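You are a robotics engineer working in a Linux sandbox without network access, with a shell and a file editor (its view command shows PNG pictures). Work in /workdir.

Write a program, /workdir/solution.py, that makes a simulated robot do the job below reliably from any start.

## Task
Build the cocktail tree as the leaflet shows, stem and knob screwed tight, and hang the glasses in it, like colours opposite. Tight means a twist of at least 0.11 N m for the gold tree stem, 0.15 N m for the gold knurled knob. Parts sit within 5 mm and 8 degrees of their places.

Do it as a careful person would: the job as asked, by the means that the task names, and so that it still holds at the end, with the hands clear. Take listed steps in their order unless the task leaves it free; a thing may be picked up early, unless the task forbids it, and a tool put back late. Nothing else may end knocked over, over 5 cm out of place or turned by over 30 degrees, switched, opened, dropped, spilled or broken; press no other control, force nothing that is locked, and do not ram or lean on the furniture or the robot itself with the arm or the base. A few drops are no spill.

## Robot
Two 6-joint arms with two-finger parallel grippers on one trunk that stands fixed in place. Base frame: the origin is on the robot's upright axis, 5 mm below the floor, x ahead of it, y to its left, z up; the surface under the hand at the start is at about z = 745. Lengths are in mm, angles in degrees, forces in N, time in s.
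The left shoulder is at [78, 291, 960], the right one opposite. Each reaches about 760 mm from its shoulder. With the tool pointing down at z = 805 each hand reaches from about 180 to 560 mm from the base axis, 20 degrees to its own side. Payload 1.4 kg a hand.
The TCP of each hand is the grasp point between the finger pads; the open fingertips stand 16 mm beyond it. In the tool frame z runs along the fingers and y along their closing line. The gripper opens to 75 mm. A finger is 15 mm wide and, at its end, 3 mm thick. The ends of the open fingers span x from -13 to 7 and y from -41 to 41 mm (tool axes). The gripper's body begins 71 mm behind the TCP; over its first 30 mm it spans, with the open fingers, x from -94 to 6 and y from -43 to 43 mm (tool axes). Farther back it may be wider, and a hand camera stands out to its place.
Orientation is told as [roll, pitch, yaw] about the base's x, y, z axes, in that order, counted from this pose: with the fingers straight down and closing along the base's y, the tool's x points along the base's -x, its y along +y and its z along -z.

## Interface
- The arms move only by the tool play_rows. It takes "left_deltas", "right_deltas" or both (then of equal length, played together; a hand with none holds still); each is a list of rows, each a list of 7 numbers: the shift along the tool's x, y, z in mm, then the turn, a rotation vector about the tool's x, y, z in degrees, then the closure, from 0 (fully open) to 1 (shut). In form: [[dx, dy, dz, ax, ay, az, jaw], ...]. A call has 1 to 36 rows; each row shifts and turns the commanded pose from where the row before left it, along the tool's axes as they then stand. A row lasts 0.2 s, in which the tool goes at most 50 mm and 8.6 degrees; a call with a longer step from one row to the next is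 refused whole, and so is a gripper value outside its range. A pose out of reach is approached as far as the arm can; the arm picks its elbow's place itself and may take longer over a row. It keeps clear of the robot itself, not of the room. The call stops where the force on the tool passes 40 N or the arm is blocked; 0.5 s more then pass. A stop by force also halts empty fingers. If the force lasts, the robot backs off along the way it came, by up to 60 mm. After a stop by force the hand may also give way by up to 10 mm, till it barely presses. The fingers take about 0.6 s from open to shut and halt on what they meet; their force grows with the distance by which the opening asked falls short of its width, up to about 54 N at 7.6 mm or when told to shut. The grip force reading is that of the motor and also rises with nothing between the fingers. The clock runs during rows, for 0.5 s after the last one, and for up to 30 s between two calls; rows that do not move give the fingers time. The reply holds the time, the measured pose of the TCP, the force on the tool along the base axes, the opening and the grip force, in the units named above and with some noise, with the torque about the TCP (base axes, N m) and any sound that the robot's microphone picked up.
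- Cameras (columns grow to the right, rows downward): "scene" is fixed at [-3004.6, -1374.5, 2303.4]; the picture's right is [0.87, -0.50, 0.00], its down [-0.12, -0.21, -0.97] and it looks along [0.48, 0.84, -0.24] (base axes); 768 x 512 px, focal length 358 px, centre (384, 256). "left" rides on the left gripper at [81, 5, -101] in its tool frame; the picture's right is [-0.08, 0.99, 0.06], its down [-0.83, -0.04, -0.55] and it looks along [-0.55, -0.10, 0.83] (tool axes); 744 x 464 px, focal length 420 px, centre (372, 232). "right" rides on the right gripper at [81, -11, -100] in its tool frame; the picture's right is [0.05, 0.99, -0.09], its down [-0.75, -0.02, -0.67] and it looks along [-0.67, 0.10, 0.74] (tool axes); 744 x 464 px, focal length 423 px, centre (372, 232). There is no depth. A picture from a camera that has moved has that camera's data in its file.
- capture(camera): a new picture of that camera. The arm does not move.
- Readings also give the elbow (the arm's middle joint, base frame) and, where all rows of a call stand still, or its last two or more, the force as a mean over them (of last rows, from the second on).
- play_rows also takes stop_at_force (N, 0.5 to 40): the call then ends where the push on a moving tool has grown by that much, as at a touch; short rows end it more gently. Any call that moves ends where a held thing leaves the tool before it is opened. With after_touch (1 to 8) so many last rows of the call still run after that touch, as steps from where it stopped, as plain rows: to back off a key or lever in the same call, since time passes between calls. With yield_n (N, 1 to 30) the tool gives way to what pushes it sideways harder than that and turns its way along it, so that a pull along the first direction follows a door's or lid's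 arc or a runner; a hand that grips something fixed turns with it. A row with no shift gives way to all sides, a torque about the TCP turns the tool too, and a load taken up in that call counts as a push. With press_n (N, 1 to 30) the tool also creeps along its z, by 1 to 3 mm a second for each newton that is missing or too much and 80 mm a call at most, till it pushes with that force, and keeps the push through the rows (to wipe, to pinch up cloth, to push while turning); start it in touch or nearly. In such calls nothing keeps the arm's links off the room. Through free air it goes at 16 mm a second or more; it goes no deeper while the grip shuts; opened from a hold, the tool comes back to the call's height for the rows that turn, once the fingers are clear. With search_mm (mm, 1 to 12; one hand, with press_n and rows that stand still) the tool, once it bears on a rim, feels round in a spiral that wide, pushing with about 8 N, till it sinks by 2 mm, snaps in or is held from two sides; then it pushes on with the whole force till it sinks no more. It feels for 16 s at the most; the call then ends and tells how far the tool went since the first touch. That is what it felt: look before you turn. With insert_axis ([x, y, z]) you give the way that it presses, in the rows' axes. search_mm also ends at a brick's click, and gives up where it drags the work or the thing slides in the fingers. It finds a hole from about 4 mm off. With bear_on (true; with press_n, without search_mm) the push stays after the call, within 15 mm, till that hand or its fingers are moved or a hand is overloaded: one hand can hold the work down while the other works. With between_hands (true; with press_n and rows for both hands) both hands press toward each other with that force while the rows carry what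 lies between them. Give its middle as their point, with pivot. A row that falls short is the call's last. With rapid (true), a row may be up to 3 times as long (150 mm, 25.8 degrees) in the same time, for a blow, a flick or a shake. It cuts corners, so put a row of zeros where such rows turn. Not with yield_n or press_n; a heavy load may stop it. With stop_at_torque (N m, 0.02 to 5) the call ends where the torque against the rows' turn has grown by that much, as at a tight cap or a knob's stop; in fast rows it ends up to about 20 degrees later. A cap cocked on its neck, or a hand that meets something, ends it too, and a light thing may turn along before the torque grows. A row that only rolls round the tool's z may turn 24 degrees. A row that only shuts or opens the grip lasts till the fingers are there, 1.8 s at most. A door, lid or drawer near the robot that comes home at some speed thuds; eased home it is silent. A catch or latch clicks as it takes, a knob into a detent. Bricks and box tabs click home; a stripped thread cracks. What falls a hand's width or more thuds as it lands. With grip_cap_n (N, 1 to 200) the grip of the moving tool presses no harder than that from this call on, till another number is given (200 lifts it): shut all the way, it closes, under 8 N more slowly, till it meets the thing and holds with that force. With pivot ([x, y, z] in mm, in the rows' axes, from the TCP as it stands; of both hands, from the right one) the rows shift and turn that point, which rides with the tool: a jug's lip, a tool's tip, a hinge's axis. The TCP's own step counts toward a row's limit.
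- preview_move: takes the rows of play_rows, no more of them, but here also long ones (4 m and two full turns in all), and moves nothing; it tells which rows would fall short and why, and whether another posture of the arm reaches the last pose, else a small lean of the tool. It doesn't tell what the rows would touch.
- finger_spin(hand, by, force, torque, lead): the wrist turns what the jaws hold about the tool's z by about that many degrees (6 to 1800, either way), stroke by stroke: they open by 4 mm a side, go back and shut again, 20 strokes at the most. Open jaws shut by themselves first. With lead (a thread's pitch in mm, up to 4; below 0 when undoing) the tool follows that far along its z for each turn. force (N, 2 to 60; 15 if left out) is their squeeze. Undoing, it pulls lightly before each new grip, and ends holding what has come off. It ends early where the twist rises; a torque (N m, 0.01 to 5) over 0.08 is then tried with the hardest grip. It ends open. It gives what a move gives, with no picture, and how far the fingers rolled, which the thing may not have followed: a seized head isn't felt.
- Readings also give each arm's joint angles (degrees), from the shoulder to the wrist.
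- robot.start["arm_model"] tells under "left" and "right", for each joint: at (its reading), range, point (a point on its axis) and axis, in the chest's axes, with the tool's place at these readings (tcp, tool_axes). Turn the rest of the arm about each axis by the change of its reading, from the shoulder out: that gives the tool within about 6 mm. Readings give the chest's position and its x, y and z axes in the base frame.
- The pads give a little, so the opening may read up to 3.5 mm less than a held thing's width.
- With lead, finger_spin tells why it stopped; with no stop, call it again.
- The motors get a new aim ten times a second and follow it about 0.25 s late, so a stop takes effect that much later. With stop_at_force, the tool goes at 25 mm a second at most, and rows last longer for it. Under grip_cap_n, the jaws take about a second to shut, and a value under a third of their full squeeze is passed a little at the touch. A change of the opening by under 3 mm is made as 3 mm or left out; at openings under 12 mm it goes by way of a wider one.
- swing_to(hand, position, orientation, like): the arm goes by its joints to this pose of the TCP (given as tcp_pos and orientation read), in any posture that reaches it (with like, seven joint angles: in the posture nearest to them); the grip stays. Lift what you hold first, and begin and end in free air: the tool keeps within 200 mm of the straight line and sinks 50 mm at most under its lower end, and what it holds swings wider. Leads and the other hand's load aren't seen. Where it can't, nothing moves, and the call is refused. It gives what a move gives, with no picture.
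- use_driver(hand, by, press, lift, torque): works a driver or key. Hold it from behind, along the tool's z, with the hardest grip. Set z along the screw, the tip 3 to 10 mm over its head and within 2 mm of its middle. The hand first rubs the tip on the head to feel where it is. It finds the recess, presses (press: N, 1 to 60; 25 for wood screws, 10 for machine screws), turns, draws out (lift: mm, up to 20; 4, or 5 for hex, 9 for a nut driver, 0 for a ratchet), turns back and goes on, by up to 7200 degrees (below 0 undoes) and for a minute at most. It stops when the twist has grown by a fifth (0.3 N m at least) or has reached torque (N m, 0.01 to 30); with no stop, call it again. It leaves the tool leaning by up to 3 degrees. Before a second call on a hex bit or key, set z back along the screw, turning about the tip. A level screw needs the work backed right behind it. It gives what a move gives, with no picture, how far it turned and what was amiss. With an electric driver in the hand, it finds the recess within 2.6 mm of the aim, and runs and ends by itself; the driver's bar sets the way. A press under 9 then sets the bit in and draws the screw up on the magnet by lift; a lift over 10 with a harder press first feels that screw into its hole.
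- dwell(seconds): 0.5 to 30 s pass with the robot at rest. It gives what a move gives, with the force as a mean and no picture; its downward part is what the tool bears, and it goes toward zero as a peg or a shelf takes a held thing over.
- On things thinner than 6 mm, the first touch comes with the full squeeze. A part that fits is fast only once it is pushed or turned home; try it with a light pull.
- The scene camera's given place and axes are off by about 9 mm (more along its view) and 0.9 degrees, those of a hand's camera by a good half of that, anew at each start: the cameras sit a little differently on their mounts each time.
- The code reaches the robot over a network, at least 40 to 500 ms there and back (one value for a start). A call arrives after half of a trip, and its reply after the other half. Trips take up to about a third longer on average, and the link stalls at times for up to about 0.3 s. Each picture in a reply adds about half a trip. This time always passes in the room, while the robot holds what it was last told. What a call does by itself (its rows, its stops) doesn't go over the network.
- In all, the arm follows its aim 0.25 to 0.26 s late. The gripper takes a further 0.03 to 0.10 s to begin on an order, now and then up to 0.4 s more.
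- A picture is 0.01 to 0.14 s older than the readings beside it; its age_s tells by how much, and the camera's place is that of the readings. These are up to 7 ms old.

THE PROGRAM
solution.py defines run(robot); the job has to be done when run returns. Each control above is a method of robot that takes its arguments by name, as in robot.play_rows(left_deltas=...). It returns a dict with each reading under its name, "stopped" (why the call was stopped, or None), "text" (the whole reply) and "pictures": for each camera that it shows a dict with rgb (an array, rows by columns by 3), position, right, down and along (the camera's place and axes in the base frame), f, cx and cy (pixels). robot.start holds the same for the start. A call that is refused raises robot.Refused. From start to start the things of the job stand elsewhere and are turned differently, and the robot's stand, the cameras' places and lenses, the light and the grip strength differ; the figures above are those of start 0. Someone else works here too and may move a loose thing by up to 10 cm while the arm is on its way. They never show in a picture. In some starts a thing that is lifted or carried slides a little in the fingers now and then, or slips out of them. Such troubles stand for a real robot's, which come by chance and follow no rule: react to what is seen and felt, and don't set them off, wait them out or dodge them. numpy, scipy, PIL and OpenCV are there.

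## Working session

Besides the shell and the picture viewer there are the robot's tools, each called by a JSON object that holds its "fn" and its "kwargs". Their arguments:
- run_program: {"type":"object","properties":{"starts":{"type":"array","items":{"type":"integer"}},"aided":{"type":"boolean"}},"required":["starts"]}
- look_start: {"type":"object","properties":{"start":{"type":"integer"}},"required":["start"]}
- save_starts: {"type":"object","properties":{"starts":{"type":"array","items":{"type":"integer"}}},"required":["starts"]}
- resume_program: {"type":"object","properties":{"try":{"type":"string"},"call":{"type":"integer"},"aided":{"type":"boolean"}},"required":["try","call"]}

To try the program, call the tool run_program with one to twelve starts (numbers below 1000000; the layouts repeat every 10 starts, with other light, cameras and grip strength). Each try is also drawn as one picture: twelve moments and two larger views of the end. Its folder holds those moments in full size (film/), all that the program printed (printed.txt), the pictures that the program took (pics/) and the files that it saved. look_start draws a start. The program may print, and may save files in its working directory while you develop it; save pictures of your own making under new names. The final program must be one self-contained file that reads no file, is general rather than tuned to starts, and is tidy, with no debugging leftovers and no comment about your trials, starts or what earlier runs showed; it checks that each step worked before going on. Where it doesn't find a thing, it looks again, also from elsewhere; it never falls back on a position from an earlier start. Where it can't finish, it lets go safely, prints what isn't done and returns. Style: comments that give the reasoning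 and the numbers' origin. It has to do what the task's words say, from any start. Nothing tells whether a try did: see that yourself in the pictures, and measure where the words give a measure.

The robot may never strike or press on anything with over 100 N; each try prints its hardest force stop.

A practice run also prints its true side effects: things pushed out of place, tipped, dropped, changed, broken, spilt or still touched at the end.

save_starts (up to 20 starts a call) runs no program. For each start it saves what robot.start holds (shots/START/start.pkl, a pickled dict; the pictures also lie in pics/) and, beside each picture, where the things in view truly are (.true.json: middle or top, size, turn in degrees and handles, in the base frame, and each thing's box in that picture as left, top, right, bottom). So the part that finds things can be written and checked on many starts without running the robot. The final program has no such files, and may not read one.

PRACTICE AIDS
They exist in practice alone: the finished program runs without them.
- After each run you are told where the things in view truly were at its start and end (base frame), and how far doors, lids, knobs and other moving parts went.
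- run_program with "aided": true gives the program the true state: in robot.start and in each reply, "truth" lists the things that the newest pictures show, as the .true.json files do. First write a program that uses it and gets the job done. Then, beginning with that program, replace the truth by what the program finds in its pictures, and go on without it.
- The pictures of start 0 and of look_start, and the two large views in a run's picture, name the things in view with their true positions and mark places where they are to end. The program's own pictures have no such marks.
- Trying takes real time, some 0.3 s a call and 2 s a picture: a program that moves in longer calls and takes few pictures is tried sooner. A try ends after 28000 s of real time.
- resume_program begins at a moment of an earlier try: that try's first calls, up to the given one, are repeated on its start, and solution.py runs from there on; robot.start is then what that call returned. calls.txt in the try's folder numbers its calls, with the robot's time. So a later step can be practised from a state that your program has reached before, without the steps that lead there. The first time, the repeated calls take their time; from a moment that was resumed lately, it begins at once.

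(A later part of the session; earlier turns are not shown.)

```bash
cd /workdir; cat src/e_arm.py src/g_motion.py
```

```text
# ======================================================================================================
# The arms: kinematics, and a model of how the true pose differs from the one that is read
# ======================================================================================================

# Link measures and joint ranges as in robot.start["arm_model"], without its fixed third joint.
SHOULDER_OUT, UPPER_ARM, FOREARM, FOREARM_BEND, WRIST, TOOL_LENGTH, TOOL_ASIDE = 20, 264, 252.24, 13.76, 74, 166.6, 44
JOINT_LOW, JOINT_HIGH = np.array([-148, -88, 2, -88, 2, -118.0]), np.array([173, 118, 175, 88, 178, 118.0])
USUAL_JOINTS = np.array([15, 25, 85, 60, 90, 0.0])
DOWN = np.diag([-1.0, 1.0, -1.0])  # the tool's axes at orientation [0, 0, 0]

# Standard deviations of the error model: shift and tilt of the arm's base, then for each joint its offset, its
# sag under gravity (per N m), and its error growing with the angle and with its square (per 100 degrees).
ERROR_SPREAD = np.r_[7, 7, 7, 1, 1, 1.5, 1.5, 1.5, 2, 2, 2, 0, 0.15, 0.2, 0.8, 0.8, 0, [1.2] * 6, [0.5] * 6]

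LINK = {name: Shape().add_piece(box(*spans), BLACK) for name, spans in {
    "upper arm": ((-45, 45), (-45, 45), (-40, 300)), "forearm": ((-75, 45), (-45, 45), (-40, 290)),
    "wrist": ((-95, 32), (-32, 32), (-70, 32)), "motor": ((-100, -12), (-32, 32), (-200, -85)),
    "camera": ((-20, 112), (-26, 26), (-135, -90))}.items()}


def frame(z, x):
    """Axes with the given z, and x as near to the given direction as can be."""
    z = unit(z)
    y = unit(np.cross(z, x))
    return np.stack([np.cross(y, z), y, np.broadcast_to(z, y.shape)], axis=-1)


def poses(R, p):
    T = np.zeros(np.broadcast_shapes(np.shape(R)[:-2], np.shape(p)[:-1]) + (4, 4))
    T[..., :3, :3], T[..., :3, 3], T[..., 3, 3] = R, p, 1
    return T


class Posture:
    """Forward kinematics for one set of joint angles or a stack of them."""

    def __init__(self, arm, joints):
        q = np.moveaxis(np.asarray(joints) * DEG, -1, 0)[..., None]
        out = np.cos(q[0]) * X - arm.side * np.sin(q[0]) * Y
        across = np.cross(Z, out)

        def pitched(a):
            return np.sin(a) * out + np.cos(a) * Z

        self.shoulder = arm.base + SHOULDER_OUT * out
        self.elbow = self.shoulder + UPPER_ARM * pitched(q[1])
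        self.wrist = self.elbow + FOREARM * pitched(q[1] + q[2] - FOREARM_BEND * DEG)
        self.ahead, self.under = pitched(q[1] + q[2] + q[3]), pitched(q[1] + q[2] + q[3] + np.pi / 2)
        self.knuckle = self.wrist + WRIST * self.ahead
        z = np.sin(q[4]) * self.ahead - arm.side * np.cos(q[4]) * across
        x = np.cos(q[5]) * self.under - arm.side * np.sin(q[5]) * np.cross(z, self.under)
        self.tool = poses(frame(z, x), self.knuckle + TOOL_LENGTH * z + TOOL_ASIDE * x)
        self.pivots = [arm.base, self.shoulder, self.elbow, self.wrist, self.knuckle, self.knuckle]
        self.axes = [-arm.side * Z, across, across, across, -arm.side * self.under, -arm.side * z]

    def gravity(self):
        """Rough torque (N m) of the links' weight on each joint; the sag that goes with it is estimated."""
        weights = [(14, (self.shoulder + self.elbow) / 2), (10, (self.elbow + self.wrist) / 2), (5, self.wrist),
                   (10, self.knuckle + 55 * self.tool[..., :3, 2])]
        return np.stack([sum((np.cross(at - pivot, -Z * newton / 1000) * axis).sum(-1) for newton, at in weights[k:])
                         for k, pivot, axis in zip((0, 0, 1, 2, 3, 3), self.pivots, self.axes)], axis=-1)


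class Arm:
    """One arm. `read` and `aim` are tool poses as the robot counts them; true_pose() corrects such a pose."""

    def __init__(self, name, start):
        self.name, self.side = name, 1 if name == "left" else -1
        self.base = np.array(start["chest position"]) + [60, 300 * self.side, 0]
        self.errors, self.wobble = np.zeros(len(ERROR_SPREAD)), np.zeros(6)
        self.note(start)
        self.aim, self.adrift, self.jaw = self.read, False, 1 - min(self.opening, 75) / 75
        self.lens = {key: start["pictures"][name][key] for key in ("f", "cx", "cy")}
        model = start["arm_model"][name]
        exact = pose(Rotation.from_matrix(np.array(model["tool_axes"]).T).as_matrix(), self.read[:3, 3])
        self.told_mount = inv(exact) @ camera_pose(start["pictures"][name])
        self.pictured_at, self.whites, self.held = self.joints(self.read), [], None

    def note(self, reply):
        turn = Rotation.from_euler("xyz", reply[self.name + "_orientation"], degrees=True).as_matrix()
        self.read = pose(turn @ DOWN, reply[self.name + "_tcp_pos"])
        self.opening, self.twist = reply[self.name + "_width"], reply[self.name + "_ft_torque"][2]

    def joints(self, T):
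        """Inverse kinematics, elbow up, for one tool pose or a stack; NaN where it is out of reach."""
        x, z = T[..., :3, 0], T[..., :3, 2]
        knuckle = T[..., :3, 3] - TOOL_LENGTH * z - TOOL_ASIDE * x - self.base
        out = unit(knuckle * [1, 1, 0])
        pitch = (np.arctan2((z * out).sum(-1), z[..., 2]) + 0.5) % (2 * np.pi) - 0.5
        under = np.cos(pitch)[..., None] * out - np.sin(pitch)[..., None] * Z
        r = (knuckle * out).sum(-1) - SHOULDER_OUT - WRIST * np.sin(pitch)
        h = knuckle[..., 2] - WRIST * np.cos(pitch)
        cosine = (r * r + h * h - UPPER_ARM ** 2 - FOREARM ** 2) / (2 * UPPER_ARM * FOREARM)
        bend = np.arccos(np.where(abs(cosine) <= 1.002, np.clip(cosine, -1, 1), np.nan))
        lift = np.arctan2(r, h) - np.arctan2(FOREARM * np.sin(bend), UPPER_ARM + FOREARM * np.cos(bend))
        bend = bend + FOREARM_BEND * DEG
        aside = np.arcsin(np.clip((z * np.cross(Z, out)).sum(-1), -1, 1))
        roll = np.arctan2((np.cross(under, x) * z).sum(-1), (under * x).sum(-1))
        return np.stack([-self.side * np.arctan2(out[..., 1], out[..., 0]), lift, bend, pitch - lift - bend,
                         np.pi / 2 + self.side * aside, -self.side * roll], axis=-1) / DEG

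    def error_terms(self, q):
        away = (q - USUAL_JOINTS) / 100
        return np.stack([np.ones_like(q), Posture(self, q).gravity(), away, away ** 2], axis=-2)

    def joint_errors(self, q):
        return (self.error_terms(q) * self.errors[5:].reshape(4, 6)).sum(-2)

    def base_error(self):
        return pose(rot([*self.errors[3:5], 0]), self.base + self.errors[:3]) @ pose(p=-self.base)

    def true_pose(self, read):
        q = self.joints(read)
        return nudged(self.base_error() @ Posture(self, q + self.joint_errors(q)).tool, self.wobble)

    def joints_for(self, T):
        """The joint readings at which the tool truly is at T (one pose or a stack)."""
        T = poses(rot(-self.wobble[3:]) @ T[..., :3, :3], T[..., :3, 3] - self.wobble[:3])
        true = self.joints(inv(self.base_error()) @ T)
        return true - self.joint_errors(true - self.errors[5:11])

    def locate(self, size):
        """The true tool pose and its derivative by the estimator's state."""
        q = self.joints(self.read)
        posture, T = Posture(self, q + self.joint_errors(q)), self.true_pose(self.read)
        by_joint = np.array([np.r_[np.cross(axis, posture.tool[:3, 3] - pivot) * DEG, axis]
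                             for pivot, axis in zip(posture.pivots, posture.axes)]).T
        J = np.zeros((6, size))
        J[:, self.slots] = np.hstack([step_map(np.eye(3), T[:3, 3] - self.base)[:, :5],
                                      *(by_joint * term for term in self.error_terms(q)), np.eye(6)])
        return T, J

    def correct(self, step):
        self.errors, self.wobble = self.errors + step[:-6], self.wobble + step[-6:]

    @property
    def T(self):
        return self.true_pose(self.read)

    def bodies(self):
        """The arm as (shape, pose) bodies, to tell what it hides from the other camera."""
        p, T = Posture(self, self.joints(self.read)), self.T
        ahead = [np.cross(p.axes[1], b - a) for a, b in ((p.shoulder, p.elbow), (p.elbow, p.wrist))]
        return [(hand_shape(round(self.opening)), T), (LINK["motor"], T), (LINK["camera"], T),
                (LINK["wrist"], pose(frame(p.ahead, p.under), p.knuckle)),
                (LINK["upper arm"], pose(frame(p.elbow - p.shoulder, ahead[0]), p.shoulder)),
                (LINK["forearm"], pose(frame(p.wrist - p.elbow, ahead[1]), p.elbow))]


def camera_pose(data):
    axes = np.array([data["right"], data["down"], data["along"]]).T
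    return pose(Rotation.from_matrix(axes).as_matrix(), data["position"])


# ======================================================================================================
# Moving without touching anything
# ======================================================================================================

TRAVEL_MARGIN = 18.0  # the soft joints cut corners and trail by about a centimetre
LEVER = np.array([7, 7, 6, 4, 3, 1.5])  # about the mm that the hand moves for a degree of each joint


class Trouble(Exception):
    """A step did not go as planned. The caller looks again and plans anew."""


class NoWay(Trouble):
    def __init__(self, thing):
        super().__init__(f"there is no way to handle the {thing.kind.name}")
        self.thing = thing


@functools.lru_cache(maxsize=64)
def hand_spheres(opening):
    """Rows of (x, y, z, radius) in the tool frame that cover the fingers, the gripper's body and the camera."""
    zs, backs, thicks = np.array(FINGER[::-1]).T
    rows = []
    for z in (15, 10, 5, -1, -8, -16, -24, -32, -40, -48):
        back, thick = np.interp(z, zs, backs), np.interp(z, zs, thicks)
        for t in np.linspace(0, 1, 2 + int((FINGER_FRONT - back) / 11)):
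            r = (thick + t * (min(thick, 3) - thick)) / 2
            x = FINGER_FRONT - r + t * (back - FINGER_FRONT + 2 * r)
            rows += [(x, side * (opening / 2 + r), z, r + 0.04 * (15 - z)) for side in (-1, 1)]
    half = max(43.0, opening / 2 + 20)
    rows += [(*p, 8) for p in box(np.linspace(-94, 2, 6), np.linspace(5 - half, half - 5, 5), [-62])]
    rows += [(*p, 26) for p in box((-76, -12), (-20, 20), [-92])]
    rows += [(-44, 0, -130, 38), (30, 0, -118, 14), (60, 0, -118, 14), (90, -8, -110, 20), (90, 8, -110, 20)]
    return np.array(rows)


def carried(stack, points):
    """The points as each pose of a stack places them."""
    return points @ stack[:, :3, :3].transpose(0, 2, 1) + stack[:, None, :3, 3]


def reach_cost(joints):
    """0 well inside the joints' ranges, rising toward their ends and a straight elbow; inf beyond them."""
    low = JOINT_LOW + [0, 0, FOREARM_BEND + 6, 0, 0, 0]
    margin = np.nan_to_num(np.minimum(joints - low, JOINT_HIGH - joints), nan=-1.0)
    return np.where(margin.min(-1) < 2, np.inf, (np.clip(1 - margin / [15, 15, 35, 10, 25, 20], 0, 1) ** 2).sum(-1))


class Obstacles:
    """What one arm has to keep clear of, as things stand now."""

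    def __init__(self, world, arm, leave_out=(), other_arm=True, slack=0.0):
        self.arm, self.height, self.fence, self.unlucky = arm, world.height - slack, world.fence, world.unlucky
        self.bodies = [(t.kind.shape, t.T, -slack) for t in world.things if t not in leave_out and t is not arm.held]
        self.bodies += [(PLATE, pose(p=-Z * lower), 18) for lower in (0, 70)]  # a hand under it would be trapped
        if other_arm:
            self.bodies += [(*body, 30) for a in world.arms if a is not arm for body in a.bodies()]

    def of_spheres(self, centres, radii):
        """The least gap (up to 30) for each row of sphere centres."""
        gap = np.minimum(centres[..., 2] - self.height - radii, 30.0)
        if len(self.fence):  # the leaflet leans back from somewhere behind the parts
            beyond = (centres[..., :2] @ self.fence[:, :2].T + self.fence[:, 2]).max(-1)
            gap = np.minimum(gap, (centres[..., 2] - self.height) / 2 - beyond - radii)
        radii = np.broadcast_to(radii, gap.shape)
        low, high = centres.min((0, 1)), centres.max((0, 1))
        for shape, T, pad in self.bodies:
            middle, bound = apply(T, shape.middle), shape.radius + pad + 30
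            if norm(middle - np.clip(middle, low, high)) < bound + 50:
                near = np.nonzero(((centres - middle) ** 2).sum(-1) < (bound + radii) ** 2)
                if len(near[0]):
                    gap[near] = np.minimum(gap[near], shape.distance(apply(inv(T), centres[near])) - radii[near] - pad)
        return gap.min(1)

    def stigma(self, tools):
        """A cost for tool poses near those that have failed before, so that something else is tried."""
        return sum(4 * (norm((tools - tool)[:, :3] * [60, 60, 60, 1], axis=(1, 2)) < 30) for tool in self.unlucky)

    def of_hand(self, tools, spheres):
        return self.of_spheres(carried(tools, spheres[:, :3]), spheres[:, 3])

    def of_links(self, posture):
        centres = [posture.elbow + t * (posture.wrist - posture.elbow) for t in (0, 0.25, 0.5, 0.75, 1)]
        centres += [posture.knuckle, posture.knuckle - 65 * posture.under]
        return self.of_spheres(np.stack(centres, axis=1), np.array([55, 50, 45, 45, 45, 40, 40.0]))

    def of_postures(self, joints, opening=None):
        """The least gap of the whole arm and its load for each set of joint readings."""
        arm = self.arm
        posture = Posture(arm, joints + arm.joint_errors(joints))
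        spheres = hand_spheres(round(max(arm.opening, 75 * (1 - arm.jaw)) if opening is None else opening))
        if arm.held:
            skin = apply(arm.held.local, arm.held.kind.skin)
            spheres = np.vstack([spheres, np.c_[skin, np.full(len(skin), 2.0)]])
        tools = arm.base_error() @ posture.tool
        own_base = norm(carried(tools, spheres[::-6, :3])[..., :2] - arm.base[:2], axis=-1).min(1) - 100
        return np.minimum.reduce([self.of_hand(tools, spheres), self.of_links(posture), own_base])

    def route(self, start, goal):
        """Via points in joint space from start to goal: the shortest free path through a small road map."""
        raised = [q + [0, -min(lift, q[1] + 55), bend, 0, 0, 0] for q in (start, goal)
                  for lift, bend in ((8, 0), (18, 0), (30, 10), (45, 15), (15, 15), (35, 35))]
        drawn = np.random.default_rng(0).uniform([-40, -45, 50, 20, 60, -40], [40, 25, 120, 85, 120, 40], (40, 6))
        drawn[:, [0, 5]] += np.linspace(start, goal, 40)[:, [0, 5]]
        nodes = np.vstack([start, goal, raised, drawn])
        shifts = np.vstack([unit(box((-1, 0, 1), (-1, 0, 1), (0.1, 1.3))) * far for far in (35, 100)])
        ends = Posture(self.arm, nodes[:2]).tool
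        escapes = [*(poses(np.eye(3), shifts)[:, None] @ ends), *(backed_off(ends, far) for far in (25, 50, 90))]
        escapes = self.arm.joints(np.vstack(escapes))
        more = np.vstack([nodes, escapes[np.isfinite(reach_cost(escapes))]])
        for road_map, share in ((nodes, 1), (more, 1), (more, 0.5), (more, 0.2)):
            vias = self.shortest(road_map, share * TRAVEL_MARGIN)
            if vias is not None:
                return vias
        raise Trouble(f"the {self.arm.name} arm finds no free way")

    def shortest(self, nodes, margin):
        """The shortest path from the first node to the second; a link is checked only when it is about to be used."""
        gaps = self.of_postures(nodes)
        keep = np.isfinite(reach_cost(nodes)) & (gaps > margin) | (np.arange(len(nodes)) < 2)
        nodes, gaps = nodes[keep], gaps[keep]
        length = norm((nodes[:, None] - nodes) * LEVER, axis=-1)
        cost, free = length + 40, set()
        while True:
            total, before = dijkstra(cost, indices=1, return_predecessors=True)
            if np.isinf(total[0]):
                return None
            path = [0]
            while path[-1] != 1:
                path.append(before[path[-1]])
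            for i, j in zip(path, path[1:]):
                if (i, j) not in free:
                    t = np.linspace(0, 1, 3 + int(length[i, j] / 18))
                    # An end may lie close to something; the way then has to draw away from it.
                    gain = margin / 150 * length[i, j]
                    needed = np.minimum(np.minimum(gaps[i] + gain * t, gaps[j] + gain * (1 - t)) - 2, margin)
                    if (self.of_postures(nodes[i] + np.outer(t, nodes[j] - nodes[i])) < needed).any():
                        cost[i, j] = cost[j, i] = np.inf
                        break
                    free.add((i, j))
            else:
                return nodes[path]


def paced(tools, speed):
    """Picks rows from a fine sequence of tool poses: `speed` mm and 8 degrees a row at most, eased at both ends."""
    shift = norm(np.diff(tools[:, :3, 3], axis=0), axis=1)
    turn = norm(np.diff(tools[:, :3, :3], axis=0), axis=(1, 2)) / 2 ** 0.5 / DEG
    progress = np.r_[0, np.cumsum(np.maximum(shift / speed, turn / 7.6))]
    steps = np.r_[0.5, np.ones(max(0, int(np.ceil(progress[-1] - 1.3)))), 0.55, 0.25]
    marks = np.cumsum(steps) * progress[-1] / steps.sum()
    return [*tools[np.searchsorted(progress, marks[:-1])], tools[-1]]


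class Rig:
    """The robot's controls, in terms of true poses."""

    def __init__(self, robot):
        self.robot = robot
        self.arms = [Arm(name, robot.start) for name in ("left", "right")]
        self.world = World(self.arms)
        for arm in self.arms:
            self.world.see(arm, robot.start["pictures"][arm.name])

    def other(self, arm):
        return self.arms[arm is self.arms[0]]

    def call(self, control, **arguments):
        try:
            reply = getattr(self.robot, control)(**arguments)
        except self.robot.Refused as refusal:
            raise Trouble(f"{control} was refused: {refusal}") from None
        for arm in self.arms:
            arm.note(reply)
        return reply

    def look(self, arm):
        return self.world.see(arm, self.robot.capture(camera=arm.name)["pictures"][arm.name])

    def play(self, arm, aims, **options):
        """Sends the commanded pose through the aims, one a row. Returns the last reply."""
        for first in range(0, len(aims), 36):
            chunk = aims[first:first + 36]
            steps = [inv(a) @ b for a, b in zip([arm.aim, *chunk], chunk)]
            rows = [[*map(float, step[:3, 3]), *map(float, rotvec(step)), float(arm.jaw)] for step in steps]
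            reply = self.call("play_rows", **{arm.name + "_deltas": rows}, **options)
            # A stop makes the reading the commanded pose. After a row that fell short it is only a guess at it.
            short = f"{arm.name} hand out of reach" in reply["text"]
            arm.aim = arm.read if reply["stopped"] or short else chunk[-1]
            arm.adrift = (arm.adrift or short) and not reply["stopped"]
            if reply["stopped"] or short:
                break
        return reply

    def freely(self, arm, aims):
        stopped = self.play(arm, aims)["stopped"]
        if stopped:
            raise Trouble(f"the {arm.name} arm was stopped on its way: {stopped}")

    def travel(self, arm, joints):
        """Goes to the joint readings through free air."""
        for _ in range(3):
            vias = Obstacles(self.world, arm).route(arm.joints(arm.read), joints)
            vias[0] = np.nan_to_num(arm.joints(arm.aim) - vias[0]) + vias[0]
            fine = [np.linspace(a, b, 2 + int(norm((b - a) * LEVER) * 2)) for a, b in zip(vias, vias[1:])]
            self.freely(arm, paced(Posture(arm, np.vstack(fine)).tool, 32 if arm.held else 45))
            if not arm.adrift:
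                break
            # A swing to the present pose makes the commanded pose known again.
            turn = Rotation.from_matrix(arm.read[:3, :3] @ DOWN).as_euler("xyz", degrees=True)
            arm.aim, arm.adrift = arm.read, False
            self.call("swing_to", hand=arm.name, position=arm.read[:3, 3].tolist(), orientation=turn.tolist(),
                      like=np.insert(arm.joints(arm.read), 2, 0).tolist())

    def line(self, arm, T, speed):
        """Rows that take the tool straight to the true pose T, allowing for its present lag behind the aim."""
        joints = arm.joints_for(T)
        if np.isnan(joints).any():
            raise Trouble(f"a pose is out of the {arm.name} arm's reach")
        step = step_between(arm.read, Posture(arm, joints).tool)
        count = int(max(norm(step[:3]) / speed, norm(step[3:]) / 6)) + 1
        return [nudged(arm.aim, step * (k + 1) / count) for k in range(count)]

    def move(self, arm, T, speed=15, within=np.inf):
        """Goes straight to T, and repeats what is left of the way until friction leaves less than `within`."""
        for _ in range(4):
            self.freely(arm, self.line(arm, T, speed))
            if norm(step_between(arm.T, T) * [1, 1, 1, 0.7, 0.7, 0.7]) < within:
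                break

    def relax(self, arm):
        """Takes the aim back to where the tool is, so that the hand does not spring away when it lets go."""
        step = step_between(arm.aim, arm.read)
        count = int(max(norm(step[:3]) / 12, norm(step[3:]) / 4)) + 1
        self.freely(arm, [nudged(arm.aim, step * (k + 1) / count) for k in range(count)])

    def open(self, arm, opening):
        arm.jaw = 1 - min(opening, 75) / 75
        return self.play(arm, [arm.aim])

    def shut(self, arm, force):
        arm.jaw = 1.0
        return self.play(arm, [arm.aim] * 2, grip_cap_n=force)
```

```bash
cd /workdir; cat src/h_plan.py
```

```text
# ======================================================================================================
# Grasps
# ======================================================================================================

BACK_OFF, LIFT = 38.0, 30.0  # far enough for the fingertips to clear a part, and for a peg to clear its hole
SPIN_PINCH = np.array([-1, 0, 5.0])  # the point between the pads, in the tool frame, that holds a screw's head
FINGER_ROOM = 7.0  # each finger passes the part at this distance


class Grasps:
    """The ways to hold a kind of part: tool poses in its frame, for each way and each of its symmetries."""

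    def __init__(self, kind, symmetries, force):
        self.kind, self.symmetries, self.force, self.ways = kind, np.array(symmetries), force, []

    def add(self, point, closing, width, pitches, depths, cost, role="", start=-Z):
        """Pinches `point` along `closing`, `depths` beyond the TCP, with the tool pitched from `start`."""
        for pitch, depth in itertools.product(pitches, depths):
            approach = rot(pitch * closing) @ unit(start - closing * (closing @ start))
            R = np.c_[np.cross(closing, approach), closing, approach]
            tool = pose(R, point - R @ [-1, 0, depth])
            # The blades widen behind the pads and must not meet a thicker piece of the part first.
            points = apply(inv(tool), np.vstack([self.kind.shape.points, self.kind.skin]))
            if hand_shape(width + 1).distance((points[:, None] + box((-3, 3), [0], [-3])).reshape(-1, 3)).min() > 0:
                self.ways.append((tool, width, cost + 0.01 * max(depth, 0) ** 2, role))  # the tips hold less surely
        return self.gather()

    def gather(self):
        tools, self.width, self.cost, self.role = map(np.array, zip(*self.ways))
        self.tools = self.symmetries @ tools[:, None]
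        return self

    def askew(self):
        """The same ways with the hand turned by up to 28 degrees; the closing fingers turn the part square."""
        grasps, tools, turns = copy.copy(self), self.tools, np.vstack([circle(8) * 14, circle(12) * 28])
        if self.kind is STEM:  # its pin may also be taken with one finger beneath it, which leaves little play
            tools, turns = tools[:, ::6], np.vstack([turns, circle(16) * 22])
        elif self.kind.shape.is_round:
            tools = tools[:, ::12]  # those that close level
        elif self.kind is HUB:
            turns = turns[:8]  # turned farther, it would not pass between the fingers
        skews = np.array([pose(p=8 * Z) @ pose(rot([a, 0, b])) @ pose(p=-8 * Z) for a, b, _ in turns])
        grasps.tools = (tools[:, :, None] @ skews).reshape(len(tools), -1, 4, 4)
        grasps.width = self.width + np.where(self.role == "end on", 0, 10)
        return grasps

    def with_actual(self, thing, others=True):
        """These ways and, last, the one in which the thing is seen to sit in the hand."""
        grasps = Grasps(self.kind, self.symmetries, self.force)
        _, width, _, role = self.ways[thing.way]
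        if role == "spin" and thing.local[2, 2] > -np.cos(12 * DEG):
            role = ""
        grasps.ways = self.ways * others + [(inv(thing.local), width, 0, role)]
        return grasps.gather()


def opening_for(width):
    return min(75, round(width + 2 * FINGER_ROOM))


def make_grasps():
    """Roles: "seat" may put the part in its place, "spin" holds it along its axis, "rake" lengthens the hand."""
    turns = [pose(rot(a * Z)) for a in range(0, 360, 15)]
    all_round, slanted = range(0, 360, 15), [s * a for s in (-1, 1) for a in (30, 36, 42, 46, 50, 55, 60, 65)]
    across = [s * a for s in (-1, 1) for a in (70, 80, 90, 100, 110, 120, 128, 135, 139)]
    glass = Grasps(PINK_GLASS, turns, 12).add(Z * 55, Y, 56, range(-70, 71, 10), [0], 0, "seat")
    glass.add(Z * 65, Y, 56, (-71, -67, -63), [8], 1, "seat")  # these reach farthest
    glass.add(Z * 50, Y, 56, [s * a for s in (-1, 1) for a in (85, 100, 115, 130)], [0], 0.5)
    hub = Grasps(HUB, turns[::6] + [turn @ pose(rot(180 * X), Z * HUB_HEIGHT) for turn in turns[::6]], 25)
    hub.add(Z * HUB_HEIGHT / 2, Y, 56, range(-90, 90, 9), [3, 6, 9], 0, "seat")
    for side in (-1, 1):
        hub.add(Z * HUB_HEIGHT / 2 + [16 * side, 0, 5], -side * Y, 56, (-52, -47, -40), [9], 1, "seat")
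    stem = Grasps(STEM, turns, 200).add(Z * 58, Y, 22.2, slanted + across, [0, 4, 8], 0)  # at its centre of mass
    stem.add(Z * 139, Y, 10, [0], [5, 11], 4, "end on")  # by its pin, if no more of it can be reached
    knob = Grasps(KNOB, turns, 30).add(Z * 29, Y, 22.2, slanted + across, [4, 7.5, 10], 0)
    for side in (-1, 1):
        knob.add(Z * 22.5, side * Z, 45, [0], [7, 10], 1.5, start=X)  # end to end
    for pitch in (-6, -3, 0, 3, 6):
        stem.add(Z * 119, Y, 36, [pitch], [5], abs(pitch) / 3, "spin")
        knob.add(Z * 28, Y, 22.2, [pitch], [5], abs(pitch) / 3, "spin")
    branch = Grasps(BRANCH, [np.eye(4)], 200)
    for side in (-1, 1):
        for x, cost in ((1, 1.5), (14, 0.4), (26, 0), (40, 0.5)):
            branch.add(np.array([x, 0, 7]), side * Y, 11, all_round, [2, 6, 10.5], cost, "seat")
            branch.add(np.array([x, 0, 8]), side * Y, 11, [-side * 14 - a for a in (50, 53, 56)], [10.5], cost, "seat")
        branch.add(np.array([14, 0, 3.5]), side * Y, 11, (0, 20, 35, 43, -20, -35, -43), [11], 1, start=Z)  # on its back
        for x in (25, 42):
            branch.add(np.array([x, 0, 7]), side * Z, 14, all_round, [6, 10], 0.5, start=Y)
        for a in (35, 50, 70, 90, 110, 130, 145):  # across the ring, closing level as the branch lies on the table
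            closing = side * unit(np.cross(rot(a * Z) @ Y, BRANCH.rests[0][0][2]))
            branch.add(RING_MIDDLE - 4 * Z, closing, 53.2, range(0, 360, 10), [9], 1.2)
        for out in circle(8)[[0, 1, 2, 6, 7]]:  # by the ring's wall; a flat finger in its curve needs 10 mm
            branch.add(RING_MIDDLE - 4 * Z + 22 * out, side * out, 10, all_round, [11], 2.5)
    branch.add(np.array([1, 0, 8]), Y, 11, (-64, -67, -70), [9], 2, "rake")
    foot = Grasps(FOOT, turns, 200).add(Z * 36, Y, 8, [-60, -57, -54, *range(-50, 51, 10)], [10, 12], 0)
    return {PINK_GLASS: glass, PURPLE_GLASS: glass, HUB: hub, STEM: stem, KNOB: knob, BRANCH: branch, FOOT: foot}


GRASPS = make_grasps()


def squared_up(kind, T):
    """A round part's pose with its y axis level, so that one of its grasps closes level too."""
    if kind.shape.is_round and abs(T[2, 2]) < 0.9:
        return pose(frame(T[:3, 2], Z), T[:3, 3])
    return T


def backed_off(tools, by=BACK_OFF):
    return tools @ pose(p=-by * Z)


def awkwardness(tools, joints):
    """Prefers joints away from their ends, fingers that close level and a tool that points down."""
    return 3 * reach_cost(joints) + 2 * tools[..., 2, 1] ** 2 + 0.6 * (1 + tools[..., 2, 2])


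def grasp_costs(obstacles, grasps, T, allowed=True):
    """Cost of each (way, symmetry) of taking a part at T, or of leaving it there; inf where that cannot be done."""
    arm, tools = obstacles.arm, T @ grasps.tools
    cost = np.full(tools.shape[:2], np.inf)
    index = np.nonzero(np.reshape(allowed, (-1, 1)) & above_table(tools, grasps, obstacles.height))
    tools, way = tools[index], index[0]
    joints = arm.joints_for(np.stack([tools, backed_off(tools, 0.6 * BACK_OFF), pose(p=0.6 * LIFT * Z) @ tools]))
    found = awkwardness(tools, joints).mean(0) + obstacles.stigma(tools)
    for width in set(grasps.width[way]):
        some = np.isfinite(found) & (grasps.width[way] == width)
        if some.any():
            wide, narrow = hand_spheres(opening_for(width)), hand_spheres(round(width))
            gap = np.min([obstacles.of_hand(tools[some], np.vstack([wide, narrow[:24], wide[::3] - [0, 0, 25, 0]])),
                          obstacles.of_hand(pose(p=LIFT * Z) @ tools[some], wide[-39:]),
                          *(obstacles.of_links(Posture(arm, q[some])) for q in joints)], axis=0)
            found[some] += np.where(gap < 1, np.inf, 2 / np.maximum(gap, 1))
    cost[index] = found
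    return cost


def taking(obstacles, kind, T, allowed=True):
    """The grasps by which a part at T is taken, and their costs: square ones if any will do."""
    grasps = GRASPS[kind]
    costs = grasp_costs(obstacles, grasps, T, allowed)
    stands = kind.shape.is_round and T[2, 2] > 0.9
    if costs.min() > 6 and not stands:
        askew = grasp_costs(obstacles, grasps.askew, T, allowed) + 4
        if askew.min() < costs.min():
            return grasps.askew, askew
    return grasps, costs


def above_table(tools, grasps, height):
    """A quick first test of grasps: the hand's outermost corners keep off the table."""
    corners = np.array([[6, 0, 16], [-6, 0, 16], [-20, 0, 0], [-100, 25, -55], [104, 0, -96]])
    lowest = tools[..., 2, 3] + (tools[..., 2, :3:2] @ corners[:, ::2].T - abs(tools[..., 2, 1:2]) * (
        corners[:, 1] + np.minimum(grasps.width / 2 + FINGER_ROOM, 37.5)[:, None, None])).min(-1)
    return (lowest > height) & (tools[..., 2, 2] < -0.1)


# ======================================================================================================
# Getting a part into the right hand the right way round, if need be by way of the table
# ======================================================================================================

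MOVE_COST = 6.0  # each further pick and put is worth this much awkwardness


class Stop:
    """A pose in which a part is let go, and the one in which it then comes to rest."""

    def __init__(self, release, rest=None):
        self.release, self.rest = release, release if rest is None else rest
        self.cost, self.suits = 0.0, lambda rest: True


def room_around(world, points, leave_out=()):
    """Distance on the table from each point to the nearest thing, reserved place or table edge."""
    room = np.minimum(world.table_margin(points) - 15, points[:, 0] - 180)
    for thing in world.things:
        if thing not in leave_out:
            room = np.minimum(room, cKDTree(apply(thing.T, thing.kind.bulk[::3])[:, :2]).query(points[:, :2])[0])
    for centre, radius in world.reserved:
        room = np.minimum(room, norm(points[:, :2] - centre[:2], axis=1) - radius)
    return room


def table_stops(world, thing):
    """Free places within easy reach, with the poses in which the part may be left there."""
    kind, grid = thing.kind, box(range(220, 700, 20), range(-760, 761, 20), [world.height])
    room = room_around(world, grid, [thing])
    for other in world.loose(*PARTS):  # a hand that reaches far lies low, and needs the table free before the part
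        base = world.nearest_arm(other.middle).base
        if other is not thing and norm((other.middle - base)[:2]) > 620:
            room = np.minimum(room, norm((grid - other.middle - 120 * unit(base - other.middle))[:, :2], axis=1) - 30)
    far = np.min([norm((grid - arm.base)[:, :2], axis=1) for arm in world.arms], axis=0)
    merit, spots = np.where((room > 40) & (far < 640), np.minimum(room, 100) - abs(far - 380) / 5, -np.inf), []
    while len(spots) < 16 and np.isfinite(merit.max()):
        spots.append(grid[merit.argmax()])
        merit[norm(grid - spots[-1], axis=1) < 110] = -np.inf
    R, height = kind.rests[0]
    manners = [(R, R, height)]
    if kind in (STEM, KNOB):
        manners.append((kind.rests[1][0], *kind.rests[1]))
    if kind is BRANCH:  # let go when rolled by 35 degrees it sinks onto peg and ring; it would balance at 60
        manners += [(rot(9 * Y) @ rot(roll * X), R, height) for roll in (-35, 35) if thing.T[2, 2] < 0.9]
        if thing.T[2, 2] < -0.3:  # from its back it goes end over end onto its ring, and tips onto its peg
            manners += [(rot(66 * Y), R, height)]
    R = squared_up(kind, thing.T)[:3, :3]
    if thing.parent is world.table and all(angle_between(R[2], resting[2]) > 20 for _, resting, _ in manners):
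        manners.append((R, R, -(kind.shape.points @ R[2]).min()))  # just as it lies now
    stops = []
    for spot, (released, resting, height) in itertools.product(spots, manners):
        period = 1 if kind.shape.is_round and resting[2, 2] > 0.99 else kind.period
        lowest = kind.shape.points[(kind.shape.points @ released[2]).argmin()]  # it tips over this point
        release = pose(released, resting @ lowest * [1, 1, 0] - released @ lowest)
        for yaw in range(0, period, 15 if kind is HUB else 30):
            turn = pose(rot(yaw * Z), spot) @ pose(p=-(resting @ kind.shape.middle) * [1, 1, 0])
            stops.append(Stop(turn @ release, turn @ pose(resting, Z * height)))
    skins = carried(np.array([stop.rest for stop in stops]), kind.skin)
    room = room_around(world, skins.reshape(-1, 3), [thing]).reshape(len(stops), -1).min(1)
    return [stop for stop, free in zip(stops, room) if free > 18]


class Leg:
    """One pick and put: by which arm, where to, and what each way of holding costs from then on."""

    def __init__(self, arm, stop, onward):
        self.arm, self.stop, self.onward = arm, stop, onward


def plan_leg(world, thing, goals, arms, role):
    """The first leg of the cheapest chain of picks and puts that ends with one of the arms at one of the goals."""
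    obstacles = [Obstacles(world, arm, [thing], other_arm=False) for arm in world.arms]
    grasps, holder = GRASPS[thing.kind], thing.parent if thing.parent in world.arms else None
    if holder:
        grasps = grasps.with_actual(thing)
    finishing = [(arm in arms) & ((grasps.role == role) | (not role)) for arm in world.arms]
    stops, exact = [Stop(squared_up(thing.kind, thing.T))] + goals, set()
    costs = np.full((2, 2, len(stops), len(grasps.cost)), np.inf)  # by taking or putting, arm, stop and way

    def work_out(putting, a, j):
        allowed = finishing[a] if 0 < j <= len(goals) else True
        if j == 0:
            costs[0, a, 0] = taking(obstacles[a], thing.kind, stops[0].rest)[1].min(1)
        else:
            T = stops[j].release if putting else stops[j].rest
            allowed = allowed & stops[j].suits(stops[j].rest)
            costs[putting, a, j] = grasp_costs(obstacles[a], grasps, T, allowed).min(1) + stops[j].cost
        exact.add((putting, a, j))

    def guess(T, allowed=(True, True)):
        tools = T @ grasps.tools
        cost, index = np.full((2, *tools.shape[:2]), np.inf), above_table(tools, grasps, world.height + 1)
        for a, arm in enumerate(world.arms):
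            if norm((T[:3, 3] - arm.base)[:2]) < 780:
                cost[a][index] = 1.5 + awkwardness(tools[index], arm.joints(tools[index]))
        return [np.where(may, c.min(1), np.inf) for may, c in zip(allowed, cost)]

    def search():
        """Value iteration on guessed costs, which are worked out properly along the best chain only."""
        for _ in range(150):
            left = np.where([0 < j <= len(goals) for j in range(len(stops))], 0, np.inf)
            for _ in range(4):
                onward = (costs[1] + left[:, None]).min(1) + grasps.cost + MOVE_COST
                left = np.minimum(left, (costs[0] + onward[:, None]).min((0, 2)))
            if np.isinf(left[0]):
                break
            chain, j = [], 0
            while left[j] > 0:
                a, way = np.unravel_index((costs[0, :, j] + onward).argmin(), onward.shape)
                chain.append((0, a, j))
                j = int((costs[1, a, :, way] + left).argmin())
                chain.append((1, a, j))
            if exact.issuperset(chain):
                _, a, j = chain[1]
                return left[0], Leg(world.arms[a], stops[j], (costs[1, a, j] + grasps.cost)[:, None])
            for link in set(chain) - exact:
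                work_out(*link)
        return np.inf, None

    for a, arm in enumerate(world.arms):
        if holder:
            costs[0, a, 0, -1] = 0 if arm is holder else np.inf
            exact.add((0, a, 0))
        else:
            work_out(0, a, 0)
    if np.isinf(costs[0, :, 0]).all() or not goals:
        return None
    costs[1, :, 1:] = np.stack([np.add(guess(goal.release, finishing), goal.cost) for goal in goals], axis=1)
    total, leg = search()
    if total > 2 * MOVE_COST + 3:
        between = table_stops(world, thing)
        stops += between
        for stop in between:
            take = guess(stop.rest)
            both = [take, take if abs(stop.release - stop.rest)[:3, :3].max() < 0.01 else guess(stop.release)]
            costs = np.concatenate([costs, np.array(both)[:, :, None]], axis=2)
        total, leg = search()
    return leg


# ======================================================================================================
# Pushing a part that lies too far away for a grasp
# ======================================================================================================

Push = collections.namedtuple("Push", "cost arm tool way")
PUSH_LENGTHS = np.arange(0, 81, 10)
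RAKE = inv(GRASPS[BRANCH].tools[GRASPS[BRANCH].role == "rake"][-2, 0])  # a branch held by its peg end
SHUT_FINGERS = np.array([(x, side * (1 + thick), z) for a, b in zip(FINGER, FINGER[1:]) for side in (-1, 1)
                         for z, back, thick in np.linspace(a, b, 7) for x in np.arange(FINGER_FRONT, back, -4)])


def plan_push(world, arm, thing, rake=None, leave_out=()):
    """The best way to set the shut fingertips, or a rake's ring, behind some bump of a thing and to push it through
    its middle, toward this arm or sideways toward the other. None if there is none."""
    points, tip, spheres = SHUT_FINGERS, 16 * Z, hand_spheres(2)
    if rake is not None:
        points, tip = apply(rake, BRANCH.bulk[::3]), apply(rake, RING_MIDDLE + [16, 0, -4])
        spheres = np.vstack([hand_spheres(11), np.pad(apply(rake, BRANCH.skin), ((0, 0), (0, 1)))])
    obstacles, body = Obstacles(world, arm, [thing, *leave_out], other_arm=False), apply(thing.T, thing.kind.bulk)
    middle = np.array([*body[:, :2].mean(0), world.height])
    if norm((body - arm.base)[:, :2], axis=1).min() > 780 + tip[2]:
        return None
    top = np.full((200, 200), 3.0)  # heights, in cells of 2 mm round the thing's middle

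    def cells(offsets):
        return tuple(np.moveaxis(np.clip(offsets[..., :2] / 2 + 100.5, 0, 199).astype(int), -1, 0))

    np.maximum.at(top, cells(body - middle), body[:, 2] - world.height + 1)
    top = ndimage.grey_closing(top, 3)
    asides = np.repeat(range(-36, 37, 12) if thing.kind is STEM else (0,), 36)  # it rolls wherever its flank is pushed
    ways = np.resize(circle(36), (len(asides), 3))
    shifts = ways[:, None] * PUSH_LENGTHS[:, None]
    gains = np.min([norm(middle + shifts - a.base, axis=-1) for a in world.arms], axis=0)
    gains = (gains[:, :1] - gains) * ((asides == 0) | (abs(ways @ thing.T[:3, 2]) < 0.3))[:, None]
    asides, ways, shifts, gains = (array[gains[:, -1] > 8] for array in (asides, ways, shifts, gains))
    skins = apply(thing.T, thing.kind.skin) + 4 * Z + shifts.reshape(-1, 1, 3)
    free = (obstacles.of_spheres(skins, 0) > 2).reshape(gains.shape) | (PUSH_LENGTHS == 0)
    # Either side of each line runs another one, since the hold has to bear an aim that is a little off.
    lines = (frame(Z, ways) @ box(range(-110, 60, 2), (0, -4, 4), [0]).T).transpose(0, 2, 1)
    lines = (lines + (np.cross(Z, ways) * asides[:, None])[:, None]).reshape(len(ways), -1, 3, 3)
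    best, inward = None, frame(Z, arm.base - middle)
    # Rolled by a quarter turn the camera is beside the hand, so that it can lie flat and reach far.
    for lean, roll in itertools.product((30, 40, 48, *range(54, 79, 3)), (-90, 0, 90)):
        R = inward @ rot(lean * Y) @ DOWN @ rot(roll * Z) @ swing(tip + [TOOL_ASIDE, 0, TOOL_LENGTH], Z)
        offsets = (points - tip) @ R.T
        rests = (top[cells(lines[..., None, :] + offsets)] - offsets[:, 2]).max(-1)
        ahead = np.lib.stride_tricks.sliding_window_view(np.pad(rests, ((0, 0), (0, 10), (0, 0)), "edge"), 11, axis=1)
        climbs, bumps = (ahead.max(-1) - rests).min(-1), (ahead > rests[..., None] + 2.5).argmax(-1)
        roomy = ndimage.minimum_filter1d(climbs, 7, axis=1) > 2.5  # it would come down clear even if 6 mm off
        holds = np.minimum(ndimage.minimum_filter1d(climbs, 3, axis=1), 8) + 3 * roomy
        follows = np.interp(np.ptp(bumps, axis=-1), (2, 5), (1, 0.35))  # a face that is met at a slant slides by
        if rake is not None:  # the smooth ring rides over a low bump
            follows *= np.interp(climbs, (4, 16), (0.3, 1))
        else:  # on a flat top the fingertips hold by friction
            holds[(rests.min(-1) > 12) & (ndimage.morphological_gradient(rests, (1, 9, 5))[..., 0] < 1.5)] = 2.6
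        if thing.kind in GLASSES:  # pushed higher up, it would tip over
            holds[~roomy | (rests[..., 0] > rests.min() + 3)] = 0
        j, i = np.nonzero(holds > 2.5)
        tools = poses(R, middle + lines[j, i, 0] + rests[j, i, :1] * Z - R @ tip)
        course = poses(np.eye(3), shifts[j]) @ tools[:, None]
        joints = arm.joints_for(course)
        fine = np.cumprod(np.isfinite(reach_cost(joints)) & free[j], axis=1) > 0
        if fine[:, 3].any():
            fine[fine] = np.minimum(obstacles.of_hand(course[fine], spheres),
                                    obstacles.of_links(Posture(arm, joints[fine]))) > 1
            end = np.cumprod(fine, axis=1).sum(1) - 1
            costs = reach_cost(joints[:, 0]) + obstacles.stigma(tools) + norm(lines[j, i, 0], axis=-1) / 30
            costs -= holds[j, i] / 4 + follows[j, i] * gains[j, end] / 8
            costs[(end < 3) | (gains[j, end] < 8)] = np.inf
            k = costs.argmin()
            if costs[k] < (best.cost if best else np.inf):
                best = Push(costs[k], arm, tools[k], shifts[j[k], end[k]])
    return best
```

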